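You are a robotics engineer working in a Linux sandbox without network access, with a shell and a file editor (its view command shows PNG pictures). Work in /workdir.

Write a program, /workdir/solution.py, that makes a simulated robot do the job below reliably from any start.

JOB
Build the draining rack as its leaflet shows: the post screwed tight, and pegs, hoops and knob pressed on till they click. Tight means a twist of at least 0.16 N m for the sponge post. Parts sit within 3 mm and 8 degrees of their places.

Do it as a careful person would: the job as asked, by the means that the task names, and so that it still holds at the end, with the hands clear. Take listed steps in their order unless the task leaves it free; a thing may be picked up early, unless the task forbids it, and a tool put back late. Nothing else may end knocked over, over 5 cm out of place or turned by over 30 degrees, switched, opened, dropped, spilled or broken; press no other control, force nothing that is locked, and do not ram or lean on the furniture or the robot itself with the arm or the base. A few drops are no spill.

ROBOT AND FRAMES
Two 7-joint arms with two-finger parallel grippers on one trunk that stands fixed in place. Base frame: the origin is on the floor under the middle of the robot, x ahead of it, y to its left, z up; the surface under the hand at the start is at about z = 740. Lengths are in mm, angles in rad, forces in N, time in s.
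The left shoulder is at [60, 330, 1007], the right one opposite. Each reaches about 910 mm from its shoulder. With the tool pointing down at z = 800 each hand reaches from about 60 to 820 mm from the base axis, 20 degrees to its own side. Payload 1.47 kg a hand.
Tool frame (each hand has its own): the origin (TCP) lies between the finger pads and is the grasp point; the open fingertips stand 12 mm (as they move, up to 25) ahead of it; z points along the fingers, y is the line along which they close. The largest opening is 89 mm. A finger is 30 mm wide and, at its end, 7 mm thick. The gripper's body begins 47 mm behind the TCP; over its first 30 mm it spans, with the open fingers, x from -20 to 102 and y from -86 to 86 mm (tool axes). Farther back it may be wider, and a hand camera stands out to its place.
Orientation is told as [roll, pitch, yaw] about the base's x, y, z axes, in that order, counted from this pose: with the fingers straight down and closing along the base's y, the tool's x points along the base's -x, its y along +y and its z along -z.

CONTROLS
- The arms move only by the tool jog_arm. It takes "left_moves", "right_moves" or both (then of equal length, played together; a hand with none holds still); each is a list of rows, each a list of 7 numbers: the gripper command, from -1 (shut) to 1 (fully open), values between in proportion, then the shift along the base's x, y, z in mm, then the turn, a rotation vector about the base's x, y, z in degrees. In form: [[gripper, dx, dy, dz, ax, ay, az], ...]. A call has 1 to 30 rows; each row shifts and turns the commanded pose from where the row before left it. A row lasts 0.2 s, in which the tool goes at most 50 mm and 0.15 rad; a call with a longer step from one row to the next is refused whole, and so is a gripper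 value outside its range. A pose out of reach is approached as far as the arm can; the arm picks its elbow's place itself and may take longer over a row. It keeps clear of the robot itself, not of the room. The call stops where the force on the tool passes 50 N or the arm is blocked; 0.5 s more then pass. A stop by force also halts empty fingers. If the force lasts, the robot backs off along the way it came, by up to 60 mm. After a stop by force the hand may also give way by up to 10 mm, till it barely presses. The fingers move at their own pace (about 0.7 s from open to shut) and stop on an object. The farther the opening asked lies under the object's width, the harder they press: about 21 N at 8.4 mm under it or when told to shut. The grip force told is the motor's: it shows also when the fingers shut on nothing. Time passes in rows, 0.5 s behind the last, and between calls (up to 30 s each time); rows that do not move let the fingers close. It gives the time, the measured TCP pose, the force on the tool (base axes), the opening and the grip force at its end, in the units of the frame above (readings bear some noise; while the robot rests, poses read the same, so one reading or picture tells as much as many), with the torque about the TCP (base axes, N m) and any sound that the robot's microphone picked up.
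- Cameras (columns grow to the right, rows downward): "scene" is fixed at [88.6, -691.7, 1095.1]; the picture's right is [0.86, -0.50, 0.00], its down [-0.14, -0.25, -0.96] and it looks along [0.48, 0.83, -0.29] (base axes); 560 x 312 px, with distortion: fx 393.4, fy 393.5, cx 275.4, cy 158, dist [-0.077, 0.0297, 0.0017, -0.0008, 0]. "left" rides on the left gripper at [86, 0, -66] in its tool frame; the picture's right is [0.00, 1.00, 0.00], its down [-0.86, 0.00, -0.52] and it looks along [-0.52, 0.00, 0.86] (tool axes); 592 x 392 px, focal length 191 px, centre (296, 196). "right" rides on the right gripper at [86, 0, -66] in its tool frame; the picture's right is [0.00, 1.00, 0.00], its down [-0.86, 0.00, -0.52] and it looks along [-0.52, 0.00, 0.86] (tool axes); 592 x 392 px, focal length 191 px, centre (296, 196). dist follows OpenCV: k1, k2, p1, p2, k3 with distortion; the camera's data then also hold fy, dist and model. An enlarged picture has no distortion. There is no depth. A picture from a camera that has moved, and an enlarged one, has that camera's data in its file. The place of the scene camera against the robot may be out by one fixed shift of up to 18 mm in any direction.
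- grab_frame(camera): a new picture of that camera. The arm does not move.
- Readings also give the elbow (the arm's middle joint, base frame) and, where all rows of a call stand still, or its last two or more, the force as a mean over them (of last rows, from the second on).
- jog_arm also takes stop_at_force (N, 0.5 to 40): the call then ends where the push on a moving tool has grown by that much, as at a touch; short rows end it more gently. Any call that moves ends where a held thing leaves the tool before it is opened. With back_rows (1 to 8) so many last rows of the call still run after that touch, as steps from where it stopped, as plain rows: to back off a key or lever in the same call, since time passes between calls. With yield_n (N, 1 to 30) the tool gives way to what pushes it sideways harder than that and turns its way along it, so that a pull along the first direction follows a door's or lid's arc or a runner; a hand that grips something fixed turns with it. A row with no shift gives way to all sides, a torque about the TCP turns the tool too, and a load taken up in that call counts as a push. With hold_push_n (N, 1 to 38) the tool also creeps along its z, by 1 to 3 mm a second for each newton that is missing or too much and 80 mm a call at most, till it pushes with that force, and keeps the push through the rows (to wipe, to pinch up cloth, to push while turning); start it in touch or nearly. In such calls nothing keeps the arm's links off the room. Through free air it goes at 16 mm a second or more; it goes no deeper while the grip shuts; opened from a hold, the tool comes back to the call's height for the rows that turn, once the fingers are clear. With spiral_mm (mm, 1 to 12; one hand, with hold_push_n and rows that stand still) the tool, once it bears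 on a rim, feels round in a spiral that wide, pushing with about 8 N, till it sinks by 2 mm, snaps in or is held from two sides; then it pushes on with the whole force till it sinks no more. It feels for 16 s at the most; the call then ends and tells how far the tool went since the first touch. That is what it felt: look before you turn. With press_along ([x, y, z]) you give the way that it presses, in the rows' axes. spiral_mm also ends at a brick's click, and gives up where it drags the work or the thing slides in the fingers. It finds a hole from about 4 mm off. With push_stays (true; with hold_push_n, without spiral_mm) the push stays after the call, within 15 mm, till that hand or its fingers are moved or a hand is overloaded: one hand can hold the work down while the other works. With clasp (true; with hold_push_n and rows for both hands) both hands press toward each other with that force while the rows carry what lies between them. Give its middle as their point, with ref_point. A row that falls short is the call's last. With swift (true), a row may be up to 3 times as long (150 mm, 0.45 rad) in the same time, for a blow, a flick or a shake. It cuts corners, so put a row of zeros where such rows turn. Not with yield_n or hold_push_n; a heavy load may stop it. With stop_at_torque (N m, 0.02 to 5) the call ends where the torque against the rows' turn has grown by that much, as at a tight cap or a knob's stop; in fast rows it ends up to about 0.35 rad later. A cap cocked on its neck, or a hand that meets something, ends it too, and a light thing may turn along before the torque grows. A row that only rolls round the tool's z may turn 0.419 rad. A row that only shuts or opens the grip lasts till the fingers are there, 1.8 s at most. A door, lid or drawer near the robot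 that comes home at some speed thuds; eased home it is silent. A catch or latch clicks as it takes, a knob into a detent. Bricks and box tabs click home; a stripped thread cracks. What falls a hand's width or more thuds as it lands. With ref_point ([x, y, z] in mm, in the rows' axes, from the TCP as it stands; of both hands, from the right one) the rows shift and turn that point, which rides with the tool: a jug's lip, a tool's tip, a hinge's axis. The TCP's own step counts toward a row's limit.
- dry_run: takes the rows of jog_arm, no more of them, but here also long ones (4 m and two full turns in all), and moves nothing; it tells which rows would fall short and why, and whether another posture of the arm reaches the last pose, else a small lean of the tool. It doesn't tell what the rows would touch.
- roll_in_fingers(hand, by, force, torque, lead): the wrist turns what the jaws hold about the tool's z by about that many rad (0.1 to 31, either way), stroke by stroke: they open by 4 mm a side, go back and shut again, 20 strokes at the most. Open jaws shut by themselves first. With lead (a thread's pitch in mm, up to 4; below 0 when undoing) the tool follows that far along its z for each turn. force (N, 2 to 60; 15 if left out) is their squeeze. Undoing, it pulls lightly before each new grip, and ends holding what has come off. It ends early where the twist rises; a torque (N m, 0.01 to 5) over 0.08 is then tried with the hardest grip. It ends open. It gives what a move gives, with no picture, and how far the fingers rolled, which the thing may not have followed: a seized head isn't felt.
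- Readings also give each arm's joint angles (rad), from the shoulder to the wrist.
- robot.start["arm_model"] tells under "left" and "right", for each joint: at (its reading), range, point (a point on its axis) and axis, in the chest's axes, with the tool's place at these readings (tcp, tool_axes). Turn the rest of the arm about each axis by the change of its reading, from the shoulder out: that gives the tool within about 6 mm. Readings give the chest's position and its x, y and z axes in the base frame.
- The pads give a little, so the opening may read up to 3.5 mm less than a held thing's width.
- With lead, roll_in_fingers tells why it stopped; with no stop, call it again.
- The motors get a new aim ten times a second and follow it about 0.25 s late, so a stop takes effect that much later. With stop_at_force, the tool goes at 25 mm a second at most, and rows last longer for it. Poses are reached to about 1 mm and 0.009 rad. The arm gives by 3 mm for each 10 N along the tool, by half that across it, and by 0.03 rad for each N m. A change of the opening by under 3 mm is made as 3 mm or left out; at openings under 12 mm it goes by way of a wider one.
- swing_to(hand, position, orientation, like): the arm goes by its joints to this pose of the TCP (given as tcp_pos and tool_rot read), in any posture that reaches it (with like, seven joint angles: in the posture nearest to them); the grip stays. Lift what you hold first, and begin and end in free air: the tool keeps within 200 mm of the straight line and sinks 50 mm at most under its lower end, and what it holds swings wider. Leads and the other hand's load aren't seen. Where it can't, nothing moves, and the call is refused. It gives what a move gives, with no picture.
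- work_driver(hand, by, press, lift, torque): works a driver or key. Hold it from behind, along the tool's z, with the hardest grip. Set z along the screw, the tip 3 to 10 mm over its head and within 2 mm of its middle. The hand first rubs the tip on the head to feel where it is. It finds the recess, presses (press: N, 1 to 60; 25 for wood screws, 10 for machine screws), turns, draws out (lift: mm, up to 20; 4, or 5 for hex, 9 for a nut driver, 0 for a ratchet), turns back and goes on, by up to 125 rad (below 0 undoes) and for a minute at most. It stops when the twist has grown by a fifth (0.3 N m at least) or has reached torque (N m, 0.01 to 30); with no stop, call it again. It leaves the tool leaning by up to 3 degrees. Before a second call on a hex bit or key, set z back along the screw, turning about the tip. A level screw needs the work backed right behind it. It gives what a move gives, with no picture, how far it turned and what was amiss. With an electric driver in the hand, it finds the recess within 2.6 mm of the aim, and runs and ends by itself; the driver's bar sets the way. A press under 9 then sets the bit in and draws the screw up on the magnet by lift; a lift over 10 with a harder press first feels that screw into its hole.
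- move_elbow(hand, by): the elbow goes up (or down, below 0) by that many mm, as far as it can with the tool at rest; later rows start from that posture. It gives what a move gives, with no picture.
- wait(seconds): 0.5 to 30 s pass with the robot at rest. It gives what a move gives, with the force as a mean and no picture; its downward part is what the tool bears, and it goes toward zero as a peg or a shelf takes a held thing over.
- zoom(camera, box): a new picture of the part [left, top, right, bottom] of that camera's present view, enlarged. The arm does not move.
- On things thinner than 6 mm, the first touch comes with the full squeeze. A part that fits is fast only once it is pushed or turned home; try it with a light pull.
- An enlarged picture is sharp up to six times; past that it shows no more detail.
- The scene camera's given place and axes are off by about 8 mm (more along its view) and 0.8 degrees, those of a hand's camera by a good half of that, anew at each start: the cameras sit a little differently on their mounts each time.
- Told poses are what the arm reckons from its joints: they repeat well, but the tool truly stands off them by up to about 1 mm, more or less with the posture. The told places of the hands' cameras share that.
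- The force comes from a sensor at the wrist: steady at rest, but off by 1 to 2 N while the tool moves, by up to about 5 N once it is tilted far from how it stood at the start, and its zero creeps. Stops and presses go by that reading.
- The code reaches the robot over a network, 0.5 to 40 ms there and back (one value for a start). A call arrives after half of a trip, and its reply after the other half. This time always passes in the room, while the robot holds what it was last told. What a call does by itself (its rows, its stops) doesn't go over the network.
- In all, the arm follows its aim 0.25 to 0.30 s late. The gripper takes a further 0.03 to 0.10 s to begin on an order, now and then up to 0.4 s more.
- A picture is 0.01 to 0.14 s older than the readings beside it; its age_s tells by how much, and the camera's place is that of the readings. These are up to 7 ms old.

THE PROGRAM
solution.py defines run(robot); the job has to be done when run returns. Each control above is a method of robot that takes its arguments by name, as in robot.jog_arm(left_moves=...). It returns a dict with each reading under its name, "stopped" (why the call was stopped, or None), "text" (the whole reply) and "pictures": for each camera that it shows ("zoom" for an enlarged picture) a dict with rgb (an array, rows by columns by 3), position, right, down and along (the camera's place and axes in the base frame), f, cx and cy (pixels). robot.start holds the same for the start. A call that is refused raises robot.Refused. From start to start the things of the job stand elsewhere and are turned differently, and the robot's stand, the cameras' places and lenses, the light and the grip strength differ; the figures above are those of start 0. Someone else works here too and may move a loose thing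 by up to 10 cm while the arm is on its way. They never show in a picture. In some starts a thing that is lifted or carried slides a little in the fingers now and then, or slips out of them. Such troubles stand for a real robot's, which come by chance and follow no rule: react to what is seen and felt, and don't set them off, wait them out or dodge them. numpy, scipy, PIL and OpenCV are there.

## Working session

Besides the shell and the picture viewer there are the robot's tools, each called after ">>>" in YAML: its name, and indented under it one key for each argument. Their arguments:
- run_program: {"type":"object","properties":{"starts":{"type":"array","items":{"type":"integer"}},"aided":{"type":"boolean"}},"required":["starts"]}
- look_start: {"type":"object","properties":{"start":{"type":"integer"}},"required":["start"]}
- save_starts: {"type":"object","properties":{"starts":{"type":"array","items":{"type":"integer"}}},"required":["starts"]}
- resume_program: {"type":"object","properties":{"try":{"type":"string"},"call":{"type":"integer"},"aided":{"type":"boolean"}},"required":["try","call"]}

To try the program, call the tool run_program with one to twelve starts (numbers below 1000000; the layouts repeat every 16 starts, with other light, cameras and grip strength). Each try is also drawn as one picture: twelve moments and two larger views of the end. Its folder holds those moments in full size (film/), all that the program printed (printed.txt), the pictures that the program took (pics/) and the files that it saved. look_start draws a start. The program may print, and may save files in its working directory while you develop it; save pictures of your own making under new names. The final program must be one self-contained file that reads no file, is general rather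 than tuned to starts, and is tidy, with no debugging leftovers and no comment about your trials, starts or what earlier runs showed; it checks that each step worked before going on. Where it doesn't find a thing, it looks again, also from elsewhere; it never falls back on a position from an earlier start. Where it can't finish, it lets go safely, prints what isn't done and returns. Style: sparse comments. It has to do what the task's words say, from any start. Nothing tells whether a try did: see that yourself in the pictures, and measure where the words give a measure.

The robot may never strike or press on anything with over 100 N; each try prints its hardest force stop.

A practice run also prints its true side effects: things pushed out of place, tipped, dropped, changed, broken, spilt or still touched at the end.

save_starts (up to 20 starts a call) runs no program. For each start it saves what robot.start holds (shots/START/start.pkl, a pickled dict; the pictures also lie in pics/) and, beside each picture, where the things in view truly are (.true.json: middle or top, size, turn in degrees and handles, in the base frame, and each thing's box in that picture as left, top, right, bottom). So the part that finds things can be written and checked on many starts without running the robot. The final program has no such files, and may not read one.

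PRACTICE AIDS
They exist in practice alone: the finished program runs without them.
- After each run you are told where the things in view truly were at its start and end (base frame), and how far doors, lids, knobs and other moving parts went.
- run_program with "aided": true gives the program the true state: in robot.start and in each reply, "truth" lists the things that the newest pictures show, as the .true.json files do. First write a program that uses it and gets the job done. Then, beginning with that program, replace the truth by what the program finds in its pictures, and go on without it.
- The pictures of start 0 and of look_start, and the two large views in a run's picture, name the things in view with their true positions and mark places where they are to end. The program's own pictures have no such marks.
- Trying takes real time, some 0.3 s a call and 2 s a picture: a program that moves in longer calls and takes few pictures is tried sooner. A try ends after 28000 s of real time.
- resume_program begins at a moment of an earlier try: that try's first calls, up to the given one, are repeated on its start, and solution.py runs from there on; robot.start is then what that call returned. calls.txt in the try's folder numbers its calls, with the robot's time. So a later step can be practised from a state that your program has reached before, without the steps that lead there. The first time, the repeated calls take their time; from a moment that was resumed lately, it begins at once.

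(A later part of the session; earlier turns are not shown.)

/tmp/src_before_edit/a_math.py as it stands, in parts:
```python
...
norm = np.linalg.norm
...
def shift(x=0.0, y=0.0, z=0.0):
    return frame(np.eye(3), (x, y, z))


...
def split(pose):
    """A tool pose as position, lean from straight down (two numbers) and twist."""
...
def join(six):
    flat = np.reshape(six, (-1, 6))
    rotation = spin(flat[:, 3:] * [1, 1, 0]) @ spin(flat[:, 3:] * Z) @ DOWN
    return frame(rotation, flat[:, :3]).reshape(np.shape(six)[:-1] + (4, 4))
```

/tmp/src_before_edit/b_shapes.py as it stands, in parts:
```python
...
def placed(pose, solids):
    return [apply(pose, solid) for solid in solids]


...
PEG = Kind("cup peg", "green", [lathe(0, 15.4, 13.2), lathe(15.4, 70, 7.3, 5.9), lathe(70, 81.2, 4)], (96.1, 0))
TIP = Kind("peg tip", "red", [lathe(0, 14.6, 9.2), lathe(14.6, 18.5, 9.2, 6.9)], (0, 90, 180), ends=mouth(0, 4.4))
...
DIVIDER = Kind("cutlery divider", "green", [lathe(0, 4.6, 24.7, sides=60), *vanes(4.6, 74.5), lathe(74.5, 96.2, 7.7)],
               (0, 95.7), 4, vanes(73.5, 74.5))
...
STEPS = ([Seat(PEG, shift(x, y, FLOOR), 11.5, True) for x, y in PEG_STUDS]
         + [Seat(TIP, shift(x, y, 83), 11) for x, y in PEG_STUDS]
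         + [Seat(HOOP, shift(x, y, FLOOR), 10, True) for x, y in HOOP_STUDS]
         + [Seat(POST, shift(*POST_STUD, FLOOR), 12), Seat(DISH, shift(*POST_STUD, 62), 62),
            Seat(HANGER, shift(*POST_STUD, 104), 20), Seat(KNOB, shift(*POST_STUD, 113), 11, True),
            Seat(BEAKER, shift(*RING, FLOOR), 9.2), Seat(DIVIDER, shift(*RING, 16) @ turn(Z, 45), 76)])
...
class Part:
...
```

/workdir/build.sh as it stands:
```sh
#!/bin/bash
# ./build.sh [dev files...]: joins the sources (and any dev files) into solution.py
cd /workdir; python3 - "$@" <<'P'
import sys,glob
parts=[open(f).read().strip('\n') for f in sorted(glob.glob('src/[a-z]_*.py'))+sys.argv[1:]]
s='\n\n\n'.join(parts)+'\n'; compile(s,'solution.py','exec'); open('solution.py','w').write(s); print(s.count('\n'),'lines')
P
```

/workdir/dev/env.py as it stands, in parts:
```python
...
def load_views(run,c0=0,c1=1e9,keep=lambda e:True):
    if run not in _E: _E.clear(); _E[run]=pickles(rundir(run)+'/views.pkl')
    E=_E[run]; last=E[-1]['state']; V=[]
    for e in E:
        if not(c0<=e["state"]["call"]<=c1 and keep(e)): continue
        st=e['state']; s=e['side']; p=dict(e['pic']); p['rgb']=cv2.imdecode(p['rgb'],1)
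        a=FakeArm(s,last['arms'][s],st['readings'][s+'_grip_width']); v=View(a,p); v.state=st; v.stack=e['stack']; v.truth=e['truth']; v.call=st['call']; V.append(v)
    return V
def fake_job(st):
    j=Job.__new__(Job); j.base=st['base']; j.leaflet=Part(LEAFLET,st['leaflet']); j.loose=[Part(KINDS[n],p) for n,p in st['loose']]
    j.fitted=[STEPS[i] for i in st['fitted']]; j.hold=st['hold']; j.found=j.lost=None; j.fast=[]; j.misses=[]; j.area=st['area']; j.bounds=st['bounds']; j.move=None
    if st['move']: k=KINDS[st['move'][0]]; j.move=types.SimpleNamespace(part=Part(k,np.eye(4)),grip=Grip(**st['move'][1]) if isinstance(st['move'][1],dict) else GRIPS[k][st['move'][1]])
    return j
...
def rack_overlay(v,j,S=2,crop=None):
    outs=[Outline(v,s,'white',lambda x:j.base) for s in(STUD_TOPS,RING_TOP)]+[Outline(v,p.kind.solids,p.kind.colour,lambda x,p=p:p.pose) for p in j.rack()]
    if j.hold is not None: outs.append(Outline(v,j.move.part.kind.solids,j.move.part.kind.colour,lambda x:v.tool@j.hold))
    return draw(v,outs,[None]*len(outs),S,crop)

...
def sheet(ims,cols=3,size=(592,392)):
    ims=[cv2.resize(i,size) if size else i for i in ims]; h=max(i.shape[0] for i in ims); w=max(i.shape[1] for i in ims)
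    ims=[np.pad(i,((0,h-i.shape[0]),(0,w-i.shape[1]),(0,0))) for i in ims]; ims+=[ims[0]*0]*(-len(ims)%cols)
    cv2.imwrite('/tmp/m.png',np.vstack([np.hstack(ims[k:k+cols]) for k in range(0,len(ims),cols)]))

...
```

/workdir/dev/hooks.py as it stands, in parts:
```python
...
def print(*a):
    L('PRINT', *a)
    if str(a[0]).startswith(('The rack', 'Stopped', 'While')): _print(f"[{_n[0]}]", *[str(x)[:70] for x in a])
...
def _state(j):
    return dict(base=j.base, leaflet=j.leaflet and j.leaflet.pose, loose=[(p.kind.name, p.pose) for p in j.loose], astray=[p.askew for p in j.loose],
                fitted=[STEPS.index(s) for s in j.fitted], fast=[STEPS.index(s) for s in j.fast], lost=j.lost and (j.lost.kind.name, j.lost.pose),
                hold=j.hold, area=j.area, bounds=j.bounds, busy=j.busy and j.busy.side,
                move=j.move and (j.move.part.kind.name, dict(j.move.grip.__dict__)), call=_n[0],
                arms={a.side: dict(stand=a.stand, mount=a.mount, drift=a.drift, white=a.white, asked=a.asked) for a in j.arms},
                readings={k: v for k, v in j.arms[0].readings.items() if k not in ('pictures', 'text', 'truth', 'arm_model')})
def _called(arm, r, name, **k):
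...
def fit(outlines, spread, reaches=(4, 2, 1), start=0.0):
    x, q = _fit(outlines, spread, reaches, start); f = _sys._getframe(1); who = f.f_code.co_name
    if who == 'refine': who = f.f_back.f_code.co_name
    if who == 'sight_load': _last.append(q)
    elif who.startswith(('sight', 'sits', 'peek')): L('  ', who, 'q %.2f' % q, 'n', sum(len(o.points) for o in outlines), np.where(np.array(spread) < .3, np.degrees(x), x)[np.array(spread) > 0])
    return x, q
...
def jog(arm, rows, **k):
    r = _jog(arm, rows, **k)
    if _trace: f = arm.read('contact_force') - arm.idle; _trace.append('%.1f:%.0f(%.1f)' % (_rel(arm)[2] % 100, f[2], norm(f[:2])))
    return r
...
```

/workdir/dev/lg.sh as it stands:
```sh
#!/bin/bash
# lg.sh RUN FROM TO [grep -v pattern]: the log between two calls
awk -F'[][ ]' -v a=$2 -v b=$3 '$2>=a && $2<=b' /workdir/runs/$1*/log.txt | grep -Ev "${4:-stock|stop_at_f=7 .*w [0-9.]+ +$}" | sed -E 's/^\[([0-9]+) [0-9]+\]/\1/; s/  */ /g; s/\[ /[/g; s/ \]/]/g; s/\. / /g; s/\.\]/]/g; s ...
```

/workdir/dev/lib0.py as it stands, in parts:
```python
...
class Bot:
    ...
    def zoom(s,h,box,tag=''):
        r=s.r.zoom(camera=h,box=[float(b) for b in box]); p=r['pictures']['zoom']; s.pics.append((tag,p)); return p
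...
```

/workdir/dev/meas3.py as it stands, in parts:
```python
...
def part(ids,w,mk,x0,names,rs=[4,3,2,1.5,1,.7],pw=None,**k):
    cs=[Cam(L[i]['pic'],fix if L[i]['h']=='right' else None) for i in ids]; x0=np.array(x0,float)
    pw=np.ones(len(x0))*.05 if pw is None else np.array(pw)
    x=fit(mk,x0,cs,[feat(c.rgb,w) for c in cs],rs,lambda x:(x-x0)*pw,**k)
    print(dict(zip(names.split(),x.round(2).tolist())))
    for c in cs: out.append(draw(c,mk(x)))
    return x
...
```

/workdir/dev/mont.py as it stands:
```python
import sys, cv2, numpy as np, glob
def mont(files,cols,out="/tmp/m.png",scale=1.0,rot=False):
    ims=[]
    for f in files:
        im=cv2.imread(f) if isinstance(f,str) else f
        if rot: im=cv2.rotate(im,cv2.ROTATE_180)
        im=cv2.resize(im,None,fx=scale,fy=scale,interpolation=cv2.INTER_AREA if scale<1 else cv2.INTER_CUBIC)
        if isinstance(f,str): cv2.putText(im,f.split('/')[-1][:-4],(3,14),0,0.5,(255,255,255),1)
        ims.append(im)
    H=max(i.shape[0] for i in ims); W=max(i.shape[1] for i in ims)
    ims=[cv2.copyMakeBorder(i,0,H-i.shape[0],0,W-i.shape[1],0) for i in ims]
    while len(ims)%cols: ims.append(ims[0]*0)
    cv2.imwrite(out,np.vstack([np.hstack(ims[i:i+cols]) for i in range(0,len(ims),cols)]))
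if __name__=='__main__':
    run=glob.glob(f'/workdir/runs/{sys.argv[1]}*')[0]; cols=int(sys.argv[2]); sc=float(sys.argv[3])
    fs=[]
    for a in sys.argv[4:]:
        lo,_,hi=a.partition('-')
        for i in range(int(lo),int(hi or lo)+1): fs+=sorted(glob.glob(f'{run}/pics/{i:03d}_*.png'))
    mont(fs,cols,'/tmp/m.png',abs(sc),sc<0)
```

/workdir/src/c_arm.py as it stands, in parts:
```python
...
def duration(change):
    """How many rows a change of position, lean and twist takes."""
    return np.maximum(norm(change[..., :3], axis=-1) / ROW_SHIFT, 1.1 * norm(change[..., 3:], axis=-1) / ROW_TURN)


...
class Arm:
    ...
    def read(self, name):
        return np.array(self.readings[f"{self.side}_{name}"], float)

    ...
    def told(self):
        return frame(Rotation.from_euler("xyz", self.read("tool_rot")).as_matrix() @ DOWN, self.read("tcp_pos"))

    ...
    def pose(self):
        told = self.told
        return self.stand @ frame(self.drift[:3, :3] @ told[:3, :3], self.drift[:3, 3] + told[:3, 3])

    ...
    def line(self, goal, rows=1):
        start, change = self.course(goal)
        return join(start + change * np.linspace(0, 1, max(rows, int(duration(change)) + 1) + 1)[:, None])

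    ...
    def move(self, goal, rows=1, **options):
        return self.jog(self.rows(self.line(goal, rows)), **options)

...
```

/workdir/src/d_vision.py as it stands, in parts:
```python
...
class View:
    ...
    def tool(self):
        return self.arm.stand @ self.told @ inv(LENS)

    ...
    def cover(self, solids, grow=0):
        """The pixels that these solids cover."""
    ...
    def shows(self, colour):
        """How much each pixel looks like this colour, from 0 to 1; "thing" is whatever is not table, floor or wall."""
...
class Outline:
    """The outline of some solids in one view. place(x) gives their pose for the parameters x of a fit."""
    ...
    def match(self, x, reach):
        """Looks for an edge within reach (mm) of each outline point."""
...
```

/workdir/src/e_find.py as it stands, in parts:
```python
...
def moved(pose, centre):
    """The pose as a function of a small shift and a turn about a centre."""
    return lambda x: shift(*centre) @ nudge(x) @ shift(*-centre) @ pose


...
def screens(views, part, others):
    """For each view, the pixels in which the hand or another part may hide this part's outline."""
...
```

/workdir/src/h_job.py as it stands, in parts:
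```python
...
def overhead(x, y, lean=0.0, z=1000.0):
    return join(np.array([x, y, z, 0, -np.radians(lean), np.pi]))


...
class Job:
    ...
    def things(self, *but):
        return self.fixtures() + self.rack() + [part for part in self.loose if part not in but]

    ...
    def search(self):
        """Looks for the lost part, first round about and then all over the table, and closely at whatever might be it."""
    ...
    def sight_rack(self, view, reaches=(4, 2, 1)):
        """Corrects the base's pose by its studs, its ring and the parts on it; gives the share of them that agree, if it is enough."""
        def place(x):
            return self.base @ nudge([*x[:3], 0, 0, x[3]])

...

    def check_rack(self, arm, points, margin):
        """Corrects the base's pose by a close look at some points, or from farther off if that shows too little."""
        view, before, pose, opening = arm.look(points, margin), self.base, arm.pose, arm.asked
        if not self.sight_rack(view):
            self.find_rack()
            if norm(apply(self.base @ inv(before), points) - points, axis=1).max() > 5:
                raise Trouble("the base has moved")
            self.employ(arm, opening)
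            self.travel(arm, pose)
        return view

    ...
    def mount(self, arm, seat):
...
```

View /tmp/m.png

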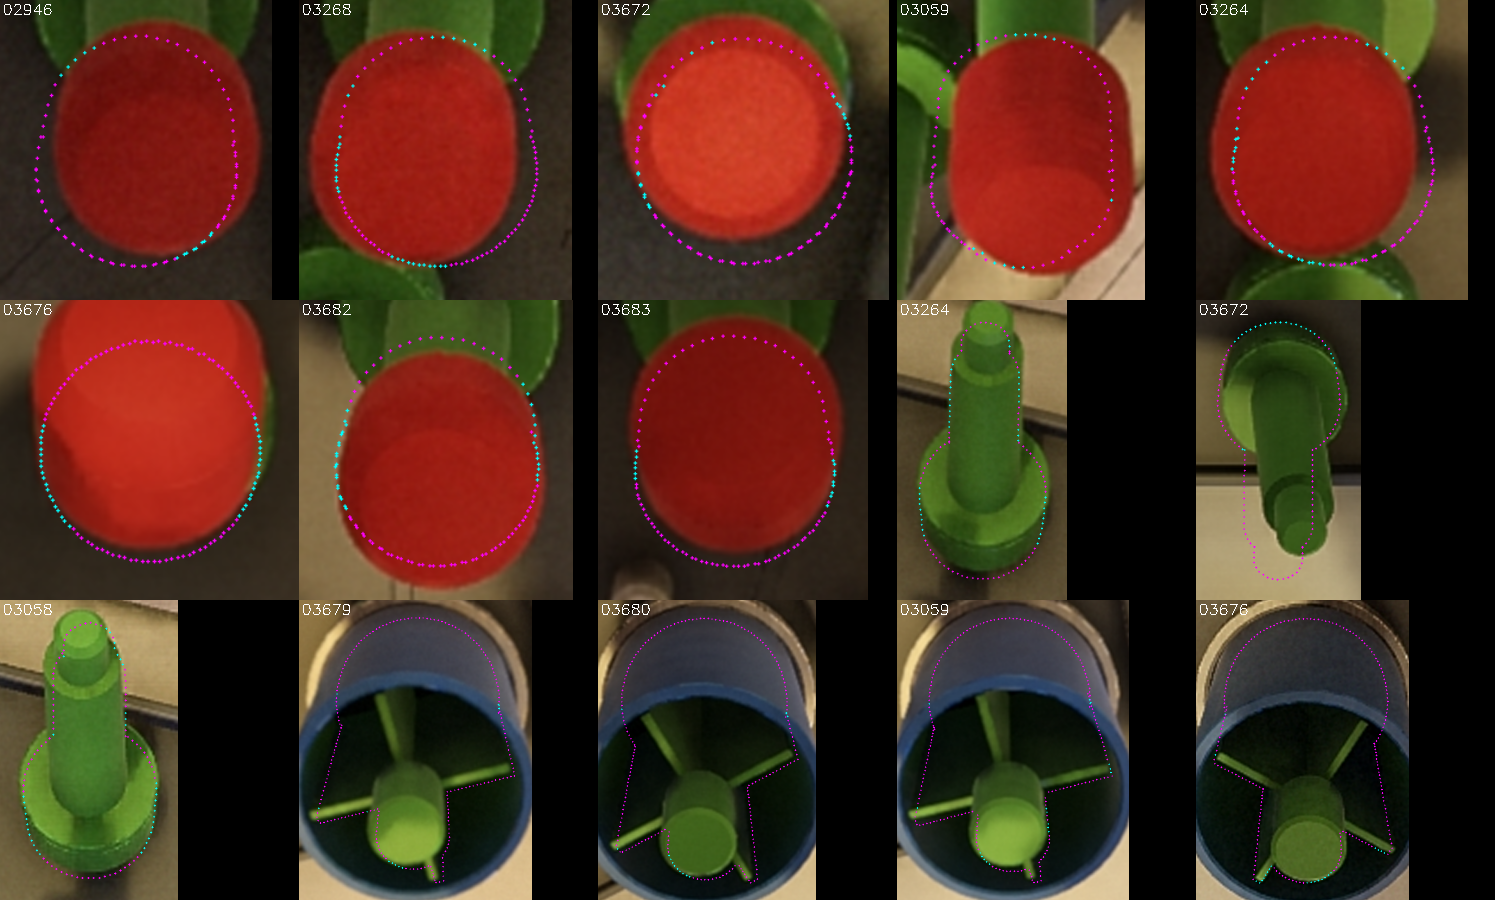

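```bash
cd /workdir; python3 - <<'E'
import glob,re,numpy as np
T=[]
for d in sorted(glob.glob('runs/02[89]*')+glob.glob('runs/03*')):
    try: L=open(d+'/log.txt').read().split('\n')
    except: continue
    for i,l in enumerate(L):
        m=re.match(r'\[(\d+) \d+\] STEP \d+ (.*)',l)
        if m: kind=m[2]
        m=re.search(r'TILT q (\S+) \[(.*?)\] \[(.*?)\]',l)
        if m and 'peg' in kind: T.append((round(float(np.linalg.norm([float(x) for x in m[3].split()])),1),float(m[1]),d[5:],l.split()[0]))
t=np.array([x[0] for x in T]); print(len(t),np.percentile(t,[25,50,75,90,95,100])); print(sorted(T)[-10:])
E
W=230 dev/lg.sh 036_start72 225 270; W=230 dev/lg.sh 032_start64 85 114; tail -30 runs/036_start72/printed.txt; ls runs/036_start72/pics | tail -3
```

```text
147 [0.3  0.7  1.   1.6  2.07 4.  ]
[(1.8, 0.89, '032_start70', '[137'), (2.0, 0.89, '032_start65', '[99'), (2.1, 0.8, '036_start74', '[188'), (2.1, 0.87, '032_start67', '[201'), (2.1, 0.94, '036_start78', '[57'), (2.4, 0.86, '032_start68', '[102'), (2.7, 0.85, '031_start49', '[102'), (2.9, 0.54, '032_start64', '[113'), (3.0, 0.89, '032_start67', '[143'), (4.0, 0.78, '036_start72', '[269')]
227 l 10 f2.5 [586 -8.4 821.2] F [-4.8 3.4 1.9] w 12.9 row 4: TOUCH 
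233 bear 8 [-0.1 0.1 11.6 0.1 -0.1] -> [0.2 -0.7 5.4 -0.2 0.3] F [0.1 -0.2 0.9] 
233 10.4:1(0.7) 9.1:4(1.2) 8.1:6(0.9) 6.2:6(0.4) 5.4:9(0.7) 5.4:1(0.2)
245 bear 26 [0.2 -0.7 5.4 -0.2 0.3] -> [2.3 -4.9 -6.1 -0.2 0.4] F [-1.1 0.9 -0.4] 
245 5.4:4(1.2) 5.5:7(1.5) 5.4:10(0.9) 4.6:12(0.3) 4.1:14(1.3) 3.9:17(0.9) 3.6:20(0.6) 99.1:19(0.6) 97.9:20(0.5) 96.3:20(0.9) 94.0:21(1.2) 93.9:-0(1.4)
246 grip 27 27.1 0.1 [588.4 -13.4 804.2] [-4.6 3.4 2.1]
252 sight_rack q 0.65 n 633 [0.2 -0.1 0.9 0.5]
252 TILT q 0.64 [0 0 0] [0.3 0.3]
252 sits q 0.83 n 176 [0.5 -0 2]
252 press
257 sight_rack q 0.68 n 615 [2.6 2.4 0.9 -0.2]
259 r 8 f2.5 [597.2 -28.5 861.6] F [-0.1 0.1 0.4] w 0.0 row 5: TOUCH 
263 r 1 [599.1 -28 860] F [-0.1 0.2 9.4] w 0.0 snap
264 bear 34 [597.2 -28.5 861.6] -> [599.7 -29.1 859.7] F [-0.2 0 0.4] snap
264 61.6:3(0.3) 61.5:6(0.4) 61.0:8(0.3) 60.0:10(0.4) 59.7:0(0.2)
269 sight_rack q 0.60 n 546 [0 1.3 -0.4 -0]
269 TILT q 0.78 [0 -0 -0.1] [3 -2.6]
269 sits q 0.40 n 122 [0.1 -0.6 -0.2]
269 STEP 4 peg tip
269 MOVE peg tip [468.9 244.1 749.2] right lean 15+ skew 0 cost 3.0 final
85 r 10 f2.5 [671 67.6 809.3] F [0.6 0.9 2] w 13.2 row 4: TOUCH 
91 bear 8 [0.4 -0.2 11.9 -0.2 -0.3] -> [1.8 0.3 7.5 0.1 -0.5] F [0.2 -0.1 1.5] 
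91 11.6:3(1.0) 11.0:5(0.4) 8.5:5(0.5) 8.1:7(1.1) 7.5:8(0.5) 7.5:1(0.2)
106 bear 26 [1.8 0.3 7.5 0.1 -0.5] -> [6.1 1.7 -0.9 -0.6 -0.4] F [-0.4 0 1.3] 
106 7.4:4(1.3) 7.6:6(1.8) 7.5:7(0.4) 7.4:11(1.9) 7.2:12(0.3) 7.0:14(1.4) 6.8:17(1.2) 6.7:19(0.9) 6.0:22(1.8) 5.8:24(0.9) 2.6:22(1.2) 0.1:22(0.1) 99.0:24(2.1) 99.0:27(3.0) 99.1:1(0.4)
107 grip 27 27.6 0.0 [676.3 69.4 796.1] [-0.1 0.8 1.6]
113 sight_rack q 0.58 n 210 [-0.1 0.7 -0.1 0.1]
113 TILT q 0.54 [0 0 0.2] [2.9 0.3]
113 sits q 0.36 n 121 [0.3 0 0.4]
113 press
[1048] The rack is built.
wall 2425 sim 1036
992_zoom.png
995_zoom.json
995_zoom.png
```

```bash
cd /workdir; cat > /tmp/a.py <<'E'
exec(open('/workdir/dev/env.py').read())
for run in ('036_start72','032_start67','032_start68','036_start83'):
    V=load_views(run,0,1e9,lambda e:'sight_part' not in e['stack'] and e['state']['fitted'])
    print(run)
    for v in V:
        j=fake_job(v.state); j.arms=[]
        if not j.sight_rack(v): continue
        out=[]
        for k in range(4):
            if STEPS[k] not in j.fitted: out.append(' '*17); continue
            peg=Part(PEG,j.base@STEPS[k].pose); place=moved(peg.pose,peg.pose[:3,3])
            load=[] if j.hold is None else [Part(j.move.part.kind,v.tool@j.hold)]
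            others=[o for o in j.things()+load if norm((o.middle-peg.middle)[:2])>3]
            hid=screens([v],peg,others)[0]
            if STEPS[k+4] in j.fitted:
                tip=placed(shift(z=71),TIP.solids)
                O=[Outline(v,tip,'red',place,screens([v],Part(TIP,j.base@STEPS[k+4].pose),others)[0]),Outline(v,PEG.solids,'green',place,hid|v.cover(placed(peg.pose,tip),6))]
            else: O=[Outline(v,PEG.solids,'green',place,hid)]
            x,q=fit(O,(.7,.7,.7,.05,.05,0),(6,4,2,1)); n=sum(len(o.points) for o in O)
            d=np.degrees([x[4],-x[3]])
            out.append('%5.1f %4.1f q%.1f  '%(*d,q) if n>90 and q>.6 else ' '*17)
        if ''.join(out).strip(): print('%5d'%v.call,'|'.join(out))
E
python3 /tmp/a.py
```

```text
036_start72
   55   0.1  0.1 q0.9  |                 |                 |                 
   73  -0.3  0.7 q0.9  |                 |                 |                 
  100   0.1  0.9 q0.9  |                 |                 |                 
  104  -0.1  0.7 q0.7  |                 |                 |                 
  126                  | -0.1 -0.0 q0.9  |                 |                 
  177                  | -0.5 -0.1 q1.0  |                 |                 
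  203  -0.7 -0.2 q0.9  | -0.8 -0.2 q0.9  | -0.3 -0.7 q0.9  |                 
  216   0.1 -0.0 q0.7  | -0.3 -0.0 q0.7  | -0.2  0.0 q0.7  |                 
  220  -0.2 -0.0 q0.7  | -0.3 -0.1 q0.8  |                 |                 
  224  -0.1 -0.1 q0.7  | -0.2 -0.4 q0.9  | -0.2  0.2 q0.9  |                 
  252                  |                 |  0.1 -0.6 q0.9  |  0.2  0.3 q0.7  
  257                  | -0.7 -0.2 q0.9  | -0.3 -0.2 q0.8  |  0.2 -2.7 q0.6  
  269                  |  0.5  0.8 q1.0  |  0.9  0.0 q0.9  |  3.1 -2.5 q0.8  
  314                  | -0.0 -0.1 q0.8  |  0.3 -0.3 q0.8  |  2.5 -1.1 q0.7  
  318   0.1  0.8 q0.6  |                 |                 |                 
  332   0.4  0.2 q0.9  | -0.3  0.3 q0.9  |                 |                 
  347   0.2  0.3 q0.9  |                 |                 |                 
  366   0.2  0.1 q0.9  |  0.4  0.1 q0.7  |  0.2 -0.4 q0.7  |                 
  378                  |  0.1 -0.2 q0.9  |  0.0 -0.2 q0.6  |                 
  396                  |  0.5  0.1 q0.9  |  0.7 -0.7 q0.8  |                 
  408                  |                 |  0.3 -1.1 q0.9  |                 
  472                  |                 |  0.3 -0.9 q0.9  |                 
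  506                  |                 |  0.3 -0.8 q0.9  |  0.9 -0.9 q0.9  
  520                  |                 | -0.4  0.0 q0.8  |                 
  524                  |  0.1 -0.0 q0.8  |  0.1 -0.5 q0.8  | -0.1 -0.1 q0.7  
  545  -0.3  0.2 q0.9  |  0.0  0.0 q0.8  | -0.4 -0.3 q0.8  |  0.0 -0.3 q0.8  
  568                  |                 |                 |  0.4 -0.9 q0.8  
  571                  |                 |                 |  0.7 -0.5 q0.9  
  574                  |                 |                 |  0.9 -1.0 q0.8  
  592                  |                 |  0.4 -0.4 q0.8  |  0.7 -0.9 q0.8  
  617                  |  0.3  0.3 q0.9  |  0.3 -0.4 q0.8  |  0.6 -0.6 q0.8  
  672                  |                 |                 |  1.0 -0.5 q0.7  
  688  -0.0 -0.2 q0.8  |                 |                 |                 
  711   0.4  0.4 q0.8  |                 |  0.6 -0.1 q0.7  |                 
  725                  |  0.1 -0.4 q0.9  | -0.6  0.4 q0.7  | -0.1 -0.2 q0.8  
  746                  |                 |                 |  0.2 -0.1 q0.8  
  750                  |                 | -0.2  0.3 q0.9  |                 
  844                  |                 |                 |  0.9 -0.7 q0.8  
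  865                  |                 |                 |  0.8 -0.7 q0.9  
  878                  |                 |                 |  0.8 -0.1 q0.7  
  923                  |                 |                 |  0.9  0.0 q0.7  
  940                  |                 |                 |  1.1  0.3 q0.9  
  952                  | -0.1  0.0 q0.7  |  0.3 -0.0 q0.8  |  0.7 -0.3 q0.8  
  956                  |                 |  0.3  0.2 q0.7  |  0.5 -0.4 q0.8  
  980                  |  0.2  0.9 q0.8  |  0.4  0.1 q0.8  |  0.8 -0.0 q0.8  
 1016                  |  0.1 -0.0 q0.8  |                 |                 
032_start67
   58   0.4  1.0 q0.8  |                 |                 |                 
   73   0.2  0.5 q0.9  |                 |                 |                 
   77   0.3  0.4 q0.8  |                 |                 |                 
  100   0.3  0.8 q0.8  | -0.1  0.4 q0.8  |                 |                 
  115   0.5  0.9 q0.9  | -0.1  0.2 q0.9  |                 |                 
  119                  | -0.2 -0.0 q0.9  |                 |                 
  143   0.3  0.7 q0.9  |                 |  2.9  0.7 q0.9  |                 
  173                  |  0.2  0.6 q0.9  |  0.7 -0.7 q0.7  |                 
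  201                  | -0.1 -0.0 q0.9  |                 |  2.1  0.5 q0.9  
  213   0.1  0.5 q0.6  | -0.1  0.0 q0.8  |  2.1  0.3 q0.8  |  1.1 -0.8 q0.8  
  217                  | -0.0  0.1 q0.8  |                 |                 
  232  -0.2  0.5 q0.7  | -0.1  0.1 q0.7  |  1.9  0.3 q0.8  |                 
  244  -0.2  0.6 q0.8  |                 |  2.1  0.3 q0.7  |  1.6  0.3 q0.8  
  248  -0.2  0.7 q0.7  |                 |  2.1  0.3 q0.7  |                 
  267  -0.2  0.6 q0.7  |  0.1  0.0 q0.8  |  1.9  0.3 q0.6  |  1.5  0.3 q0.8  
  281   0.0  0.5 q0.7  |  0.4  0.1 q0.8  |                 |                 
  285   0.3 -0.1 q0.9  |  0.4  0.1 q0.8  |                 |                 
  312  -0.1  0.4 q0.7  |  0.2  0.1 q0.8  |  1.3 -0.1 q0.7  |  1.2  0.1 q0.6  
  326                  |                 |  0.6  0.2 q0.8  |  1.2  0.1 q0.8  
  345                  |                 |  0.3  0.2 q0.7  |  0.7 -0.3 q0.7  
  381   0.2  0.3 q1.0  |  0.2 -0.1 q0.8  |                 |                 
  417   0.2  0.1 q0.9  |  0.1 -0.1 q1.0  |  1.1 -0.1 q0.9  |                 
  454   0.2  0.2 q0.9  |                 |                 |  1.4 -1.0 q0.8  
  511   0.0 -0.1 q0.9  | -0.1 -0.1 q0.9  |                 |                 
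032_start68
   60   1.0  0.1 q0.9  |                 |                 |                 
   75   1.0  0.3 q0.9  |                 |                 |                 
   79   0.7  0.4 q0.8  |                 |                 |                 
  102                  |  2.3  0.5 q0.9  |                 |                 
  117   0.9  0.4 q0.9  |  1.7  0.2 q0.8  |                 |                 
  121                  |  2.0  0.5 q0.9  |                 |                 
  144   0.5  0.1 q0.9  |                 |  1.1  0.4 q0.9  |                 
  184   0.3  0.1 q0.9  |  1.0 -0.5 q0.8  |  0.5 -0.0 q0.8  |                 
  188   0.2 -0.2 q0.8  |  1.1 -0.7 q0.8  |  0.5 -0.2 q0.8  |                 
  211   0.6  0.4 q0.9  |  1.2 -0.3 q0.8  |  0.6  0.2 q0.7  |  0.7  0.4 q0.9  
  223   0.5  0.4 q0.7  |                 |                 |                 
  245   0.5 -0.1 q0.8  |                 |                 |                 
  261                  |  1.4  0.3 q0.6  |                 |                 
  276   0.3 -0.0 q0.8  |  1.5  0.4 q0.7  |                 |                 
  288                  |  1.6  0.3 q0.7  |  0.6  0.7 q0.6  |                 
  307                  |  1.2  0.1 q0.8  |  0.9  0.4 q0.7  |                 
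  319   0.1 -0.2 q0.9  |  1.1  0.5 q0.8  |  0.7  0.4 q0.8  | -0.1  0.2 q0.6  
  323                  |  1.1 -0.1 q0.7  |  0.6  0.5 q0.8  |                 
  341                  |  1.1  0.4 q0.7  |  0.9  0.1 q0.8  |  0.5  0.2 q0.7  
  376                  |  1.1 -0.1 q0.8  |                 |                 
  414   0.3 -0.4 q0.9  |  1.0 -0.2 q0.9  |  0.7 -0.2 q0.8  |                 
  450   0.1 -0.2 q0.9  |  1.0  0.1 q0.9  |  0.6 -0.1 q0.9  |  0.6 -0.2 q0.8  
  486                  |  1.1 -0.0 q0.9  |  0.6  0.1 q1.0  |  0.4 -0.2 q0.8  
  491                  |                 |                 |  0.4 -0.6 q0.9  
  519                  |  0.5 -0.2 q0.8  |                 |                 
  540                  |                 |                 | -0.8 -0.2 q0.9  
  544                  |                 | -0.9 -0.9 q1.0  | -0.2  0.1 q0.9  
  605                  |                 |                 | -0.3 -0.4 q0.9  
  608                  |                 |                 |  0.2 -1.0 q0.9  
  627                  |                 |                 |  0.2 -0.7 q0.9  
  658                  |                 |                 | -0.3 -0.1 q0.8  
  670                  |                 | -0.1  0.1 q0.8  | -0.1  0.1 q0.8  
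  674                  |                 |                 | -0.3 -0.1 q0.7  
  688                  |                 | -0.2  0.1 q0.8  | -0.3  0.1 q0.9  
  700                  |                 | -0.2 -0.1 q0.8  | -0.2  0.1 q0.9  
  704                  |                 |                 | -0.4 -0.3 q0.9  
  730                  |                 | -0.3 -0.7 q0.9  | -0.3  0.1 q0.9  
036_start83
   70   0.5  1.0 q0.8  |                 |                 |                 
   86   0.5  0.7 q0.9  |                 |                 |                 
   90  -0.1 -0.2 q0.7  |                 |                 |                 
  114   0.4  0.6 q0.9  |  0.4  0.4 q0.9  |                 |                 
  130   0.1  0.3 q0.8  |  0.3  0.6 q1.0  |                 |                 
  134   0.4 -0.0 q0.9  |  0.2  0.2 q0.8  |                 |                 
  157   0.4  0.7 q0.9  | -0.2  0.1 q0.9  |  0.6  1.2 q0.9  |                 
  190                  |  0.0  0.1 q0.9  |  0.6  1.3 q0.9  |                 
  194                  |                 |  0.6  1.1 q0.8  |                 
  217                  | -0.2 -0.1 q0.9  |                 |  0.0  0.2 q0.9  
  229   0.1  0.7 q0.6  | -0.2  0.1 q0.6  |  0.2  1.0 q0.7  | -0.3 -0.5 q0.9  
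  233                  | -0.1  0.1 q0.8  |                 |                 
  268                  | -0.1  0.0 q0.6  |  0.3  1.0 q0.7  |                 
  280                  |                 |  0.4  1.1 q0.6  |  0.1  0.3 q0.9  
  284                  |                 |  0.4  0.9 q0.8  |                 
  302                  |  0.2 -0.9 q0.8  |  0.4  0.9 q0.6  |  0.1  0.4 q0.8  
  317                  |  0.1 -0.5 q0.8  |  0.2  0.8 q0.7  | -0.1 -0.1 q0.8  
  321                  | -0.0 -0.4 q0.7  |                 |  0.0  0.1 q0.9  
  335                  |  0.1 -0.4 q0.8  |  0.8  0.6 q0.8  | -0.1  0.1 q0.8  
  350                  |  0.2 -0.0 q0.8  |  1.0  1.3 q0.8  |                 
  354                  |                 |  1.1  0.6 q0.7  |                 
  415                  |  0.2 -0.7 q0.8  |  0.9  0.8 q0.8  | -0.1 -0.5 q0.9  
  462                  |  0.2 -0.5 q0.8  |                 |                 
  498                  |                 |  0.9  0.4 q0.8  |                 
  537   1.4 -0.3 q0.6  |  0.1 -0.6 q0.9  |                 |  0.2 -0.6 q0.8  
  594                  |  0.2 -0.6 q1.0  |                 | -0.0 -0.5 q0.8  
  629                  |                 |                 |  0.5 -0.4 q0.6  
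  633                  |                 |                 |  0.9  0.1 q0.6  
  679                  |                 |  0.7 -0.4 q0.8  | -0.1 -1.0 q0.9  
  703                  |                 |                 | -0.2 -1.0 q0.9  
  749                  |                 |                 |  0.2 -1.2 q0.9  
  790                  |                 |  0.9 -0.5 q0.8  |  0.1 -0.8 q0.9  
  827                  |                 |                 |  0.1 -0.8 q0.8  
  868                  |                 |                 | -0.3 -0.7 q0.8  
  934                  |                 |                 | -0.4 -0.8 q0.9  
  953                  |                 |                 | -0.3 -0.6 q0.9  
```

```bash
cd /workdir; cat > /tmp/a.py <<'E'
exec(open('/workdir/dev/env.py').read())
import collections
P=collections.defaultdict(list); N=collections.defaultdict(list)
def test(j,v,seat):
    part=Part(seat.kind,j.base@seat.pose)
    others=[o for o in j.things() if norm((o.middle-part.middle)[:2])>3]
    solids=seat.kind.solids[-1:] if seat.kind is DIVIDER else seat.kind.solids
    hidden=screens([v],part,others)[0]
    o=Outline(v,solids,seat.kind.colour,moved(part.pose,part.pose[:3,3]),hidden)
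    x,q=fit([o],(2,2,2,.03,.03,0),(4,3,2,1))
    m=v.cover(placed(o.place(x),solids))>hidden
    return q,(v.shows(seat.kind.colour)[m].sum()/(m.sum()+50)),norm(x[:3]),len(o.points)
for d in sorted(glob.glob('runs/03[26]*'))+sorted(glob.glob('runs/030*'))+sorted(glob.glob('runs/029*')):
    run=d[5:]
    for v in load_views(run,0,1e9,lambda e:e['stack'][:2]==['check_rack','sits']):
        j=fake_job(v.state); j.arms=[]
        if not j.sight_rack(v): continue
        seat=j.fitted[-1]; r=test(j,v,seat); P[seat.kind.name].append((*np.round(r,2),run[:3]+run[-2:],v.call))
        k=STEPS.index(seat)+1
        if k<18:
            r=test(j,v,STEPS[k])
            if r[3]>40: N[STEPS[k].kind.name].append((*np.round(r,2),run[:3]+run[-2:],v.call))
for k in P:
    f=lambda r:' '.join(str(x) for x in r)
    print(k,len(P[k]),'minq',' | '.join(f(r) for r in sorted(P[k])[:4])); print('    mincov',' | '.join(f(r) for r in sorted(P[k],key=lambda r:r[1])[:3]),' maxshift',sorted(float(r[2]) for r in P[k])[-3:])
    if N[k]: print('    NEG',len(N[k]),' | '.join(f(r) for r in sorted(N[k])[-3:]),'  cov:',' | '.join(f(r) for r in sorted(N[k],key=lambda r:r[1])[-2:]))
E
time python3 /tmp/a.py
```

```text
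cup peg 115 minq 0.56 0.96 0.57 99.0 03264 133 | 0.58 0.89 1.04 121.0 03672 269 | 0.58 0.99 0.9 123.0 03267 143 | 0.6 0.99 1.51 128.0 03264 113
    mincov 0.87 0.68 0.49 193.0 03674 102 | 0.92 0.73 0.61 197.0 02945 188 | 0.94 0.78 0.45 195.0 03058 100  maxshift [1.05, 1.51, 1.96]
    NEG 40 0.06 0.0 0.88 197.0 03055 142 | 0.07 0.0 0.28 196.0 03059 139 | 0.12 0.0 0.25 195.0 02946 140   cov: 0.04 0.02 0.23 197.0 03675 99 | 0.01 0.03 0.04 201.0 03673 224
peg tip 112 minq 0.54 0.97 0.9 116.0 03676 579 | 0.58 0.98 1.32 100.0 03683 268 | 0.69 0.98 0.7 99.0 03679 281 | 0.72 0.97 0.52 98.0 03673 537
    mincov 0.97 0.94 0.59 115.0 03271 268 | 0.95 0.94 0.6 99.0 03673 567 | 0.94 0.94 1.17 109.0 03678 271  maxshift [2.03, 2.08, 2.16]
    NEG 92 0.1 0.0 0.22 117.0 03063 240 | 0.19 0.0 1.17 60.0 02947 179 | 0.23 0.0 2.22 60.0 03679 181   cov: 0.08 0.0 0.09 117.0 02947 240 | 0.01 0.0 0.03 101.0 02947 274
plate hoop 112 minq 0.64 0.95 0.69 215.0 03682 535 | 0.74 0.96 0.42 245.0 03678 439 | 0.75 0.96 0.4 247.0 03267 454 | 0.75 0.98 0.3 249.0 03059 427
    mincov 0.76 0.9 0.48 219.0 03063 415 | 0.94 0.91 0.23 216.0 03679 390 | 0.91 0.92 0.19 215.0 03675 587  maxshift [0.69, 0.74, 0.83]
    NEG 93 0.03 0.0 0.14 229.0 03059 463 | 0.03 0.0 0.14 274.0 03680 425 | 0.06 0.0 0.1 322.0 03679 353   cov: 0.01 0.02 0.02 243.0 03674 381 | 0.0 0.02 0.01 231.0 03674 418
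sponge post 54 minq 0.0 0.0 0.0 0.0 03063 633 | 0.6 0.24 0.42 151.0 03672 838 | 0.63 0.61 0.48 216.0 03265 807 | 0.65 0.48 0.28 216.0 03677 706
    mincov 0.0 0.0 0.0 0.0 03063 633 | 0.6 0.24 0.42 151.0 03672 838 | 0.72 0.41 0.26 145.0 03674 595  maxshift [0.48, 0.57, 0.66]
    NEG 28 0.09 0.1 0.29 148.0 03055 492 | 0.09 0.14 0.15 154.0 03271 498 | 0.12 0.11 0.15 90.0 03265 607   cov: 0.05 0.13 0.4 155.0 02945 470 | 0.09 0.14 0.15 154.0 03271 498
sponge dish 25 minq 0.9 0.91 1.26 188.0 03680 688 | 0.91 0.91 0.65 182.0 03672 911 | 0.91 0.92 0.69 188.0 03264 679 | 0.91 0.93 0.51 188.0 03270 810
    mincov 0.98 0.76 0.83 194.0 03683 749 | 0.98 0.79 0.22 194.0 03677 768 | 0.98 0.8 0.23 194.0 03268 658  maxshift [0.84, 1.03, 1.26]
    NEG 53 0.07 0.0 0.21 195.0 03681 609 | 0.07 0.0 0.51 227.0 03059 678 | 0.08 0.17 0.53 183.0 03269 584   cov: 0.08 0.17 0.53 183.0 03269 584 | 0.02 0.21 0.67 195.0 03269 564
brush hanger 25 minq 0.55 0.88 0.99 145.0 03269 658 | 0.74 0.95 0.87 145.0 03673 911 | 0.88 0.93 1.0 150.0 03681 743 | 0.9 0.95 1.22 152.0 03677 799
    mincov 0.55 0.88 0.99 145.0 03269 658 | 0.93 0.92 0.81 150.0 03676 937 | 0.95 0.93 1.14 146.0 03672 940  maxshift [1.22, 1.39, 1.47]
    NEG 25 0.28 0.0 1.3 144.0 03265 854 | 0.36 0.0 2.16 145.0 03063 822 | 0.36 0.0 2.64 147.0 03682 802   cov: 0.09 0.02 0.09 148.0 03679 632 | 0.08 0.03 0.1 148.0 03058 666
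knob 25 minq 0.68 0.7 0.67 74.0 03268 730 | 0.72 0.73 0.88 74.0 03682 1745 | 0.73 0.73 0.46 74.0 03681 784 | 0.74 0.71 0.55 74.0 03264 749
    mincov 0.88 0.36 0.36 79.0 03683 827 | 0.81 0.48 0.84 79.0 03269 697 | 0.92 0.58 1.08 80.0 03676 977  maxshift [0.88, 1.07, 1.08]
    NEG 25 0.14 0.0 0.29 80.0 02944 735 | 0.15 0.0 0.62 80.0 03676 937 | 0.16 0.0 0.66 79.0 03270 849   cov: 0.0 0.05 0.06 75.0 03682 845 | 0.04 0.05 0.4 76.0 02945 658
cutlery beaker 25 minq 0.72 0.96 0.79 251.0 02944 807 | 0.73 0.89 0.48 243.0 03268 760 | 0.73 0.9 0.57 244.0 03683 856 | 0.73 0.91 0.19 242.0 03677 872
    mincov 0.92 0.66 1.48 214.0 03676 1011 | 0.87 0.72 0.53 225.0 03269 745 | 0.83 0.85 1.01 229.0 03675 985  maxshift [0.79, 1.01, 1.48]
    NEG 25 0.51 0.0 0.63 74.0 03673 955 | 0.52 0.0 1.34 78.0 03063 902 | 0.56 0.0 1.5 113.0 03681 784   cov: 0.14 0.01 0.45 246.0 03269 697 | 0.0 0.01 0.02 57.0 03672 980
cutlery divider 25 minq 0.45 0.96 0.31 65.0 03676 1041 | 0.5 0.96 0.33 52.0 03058 800 | 0.51 0.94 0.13 65.0 03270 951 | 0.55 0.93 0.13 58.0 02946 783
    mincov 0.65 0.8 0.49 65.0 02944 838 | 0.72 0.84 0.51 65.0 02945 762 | 0.67 0.91 0.09 65.0 03264 811  maxshift [0.5, 0.51, 0.51]
    NEG 25 0.0 0.0 1.6 68.0 03264 780 | 0.0 0.0 1.63 68.0 02945 731 | 0.06 0.0 0.23 61.0 02944 807   cov: 0.0 0.0 1.63 68.0 02945 731 | 0.0 0.0 0.0 67.0 02946 752
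real	1m15.207s
user	1m13.611s
sys	0m1.034s
```

```bash
cd /workdir; cat > /tmp/a.py <<'E'
exec(open('/workdir/dev/env.py').read())
ims=[]
for run,call in [('036_start83',229),('036_start83',350),('036_start83',354),('036_start83',415)]:
    v=load_views(run,call,call)[0]; j=fake_job(v.state); j.arms=[]; j.sight_rack(v); b=j.base; j.sight_rack(v); print(call,(j.base-b)[:3,3],j.base[:3,3], v.arm.side, v.arm.mount[:3,3], np.degrees(Rotation.from_matrix(v.arm.mount[:3,:3]).as_rotvec()), v.arm.stand[:3,3])
    ims.append(cv2.resize(rack_overlay(v,j,3),(888,588),interpolation=cv2.INTER_AREA))
sheet(ims,2,None)
E
python3 /tmp/a.py
```

```text
229 [0.05 0.08 0.13] [640.77 -87.44 739.52] left [-2.61 -4.02 11.93] [-0.17  0.45  0.3 ] [-0.79 -0.87 -0.11]
350 [-0.01  0.   -0.05] [639.75 -91.67 738.67] left [-2.61 -4.02 11.93] [-0.17  0.45  0.3 ] [-0.79 -0.87 -0.11]
354 [ 0.05 -0.01  0.12] [638.58 -89.15 739.18] left [-2.61 -4.02 11.93] [-0.17  0.45  0.3 ] [-0.79 -0.87 -0.11]
415 [ 0.   -0.    0.04] [638.59 -89.73 738.91] left [-2.61 -4.02 11.93] [-0.17  0.45  0.3 ] [-0.79 -0.87 -0.11]
```

View /tmp/m.png

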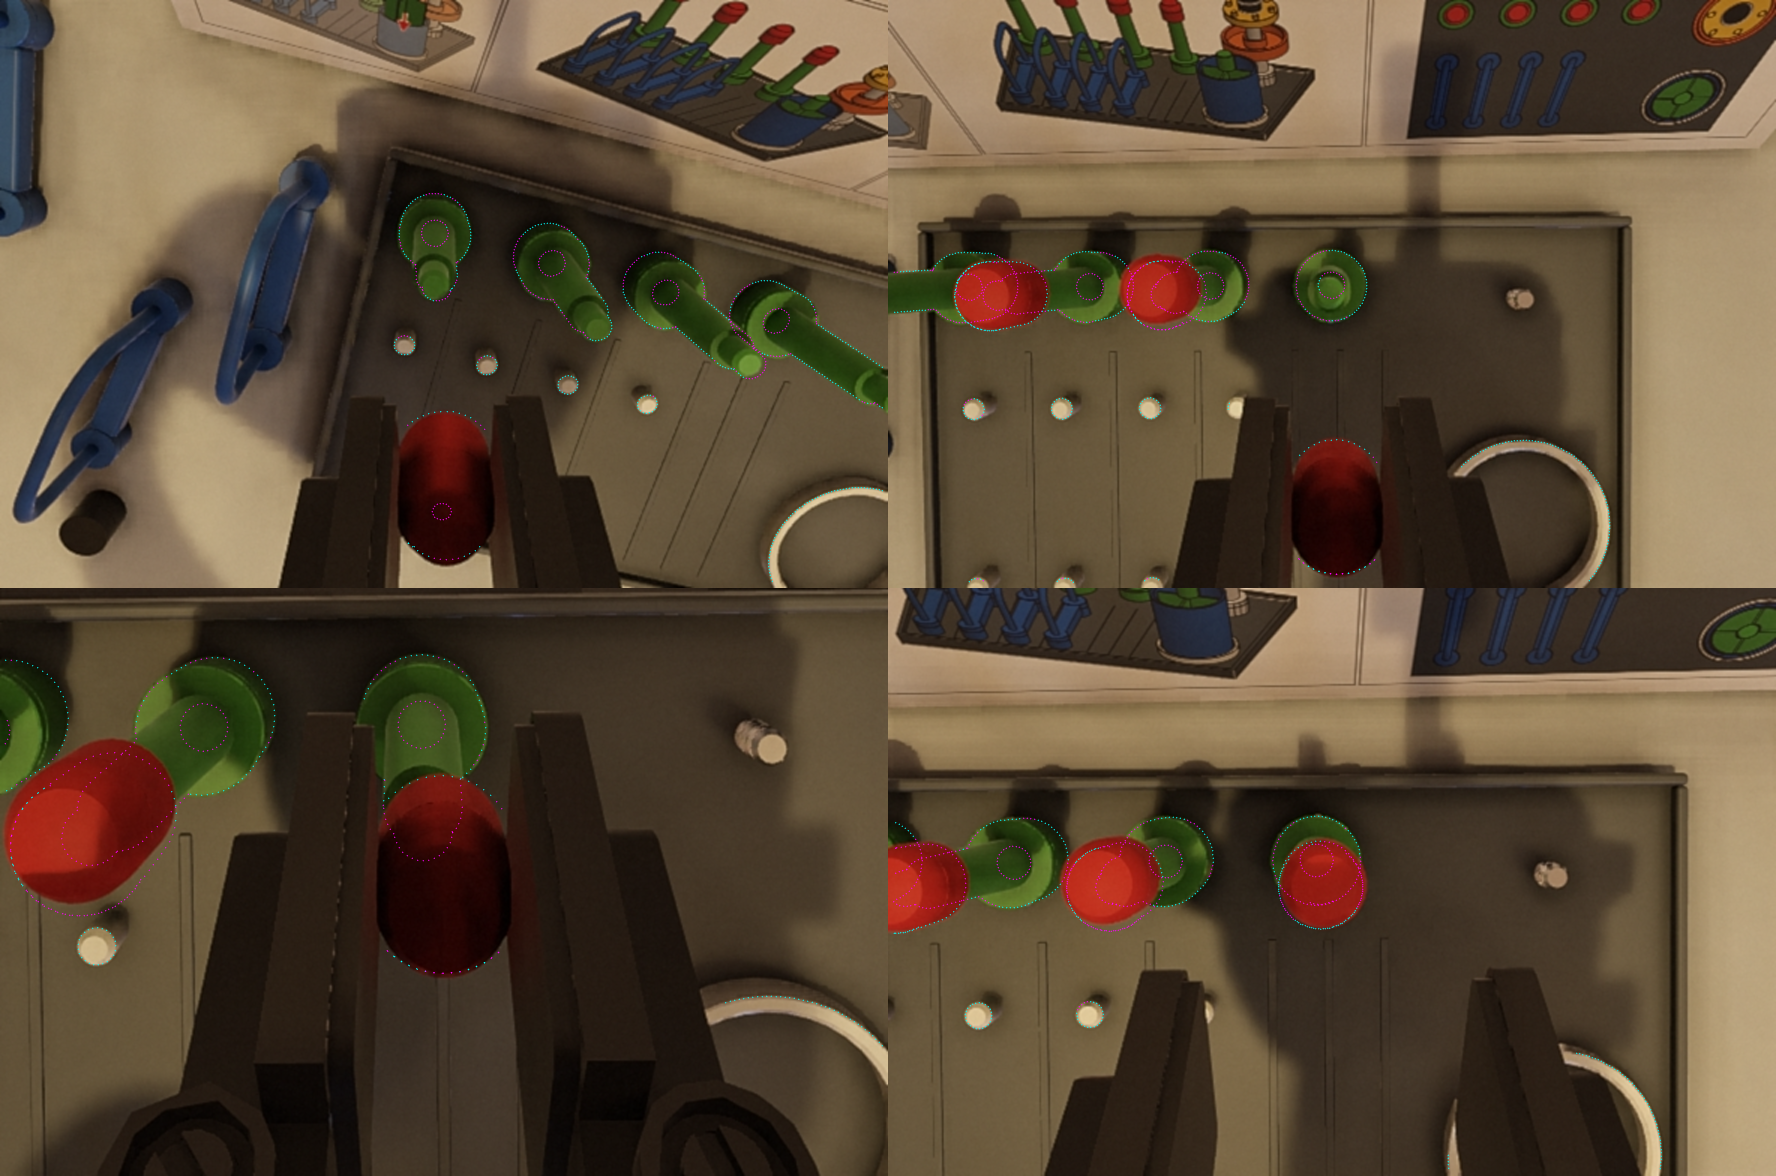

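```bash
cd /workdir; cat > dev/settle.py <<'E'
def dev_run(robot):
    job = Job(robot); arm = job.arms[0]
    arm.move(overhead(560, 330, 15, 960))
    for still in (0, 1, 2, 3):
        for y in (-60, 330):
            rows = arm.rows(arm.line(overhead(560, y, 15, 960)))
            arm.jog(rows + [[1, 0, 0, 0, 0, 0, 0]] * still)
            p0 = arm.told[:3, 3]
            a = robot.zoom(camera='left', box=[150, 20, 450, 220])['pictures']['zoom']
            robot.wait(seconds=1.5)
            b = robot.zoom(camera='left', box=[150, 20, 450, 220])['pictures']['zoom']
            g = [np.float32(p['rgb'].mean(2)) for p in (a, b)]
            (dx, dy), _ = cv2.phaseCorrelate(g[0], g[1], cv2.createHanningWindow(g[0].shape[::-1], cv2.CV_32F))
            _print(still, y, 'age', a.get('age_s'), 'told', np.round(np.subtract(b['position'], a['position']), 2).tolist(), 'img mm %.2f %.2f' % (dx * 260 / a['f'], dy * 260 / a['f']))
E
./build.sh dev/hooks.py dev/settle.py
```

```text
2110 lines
```

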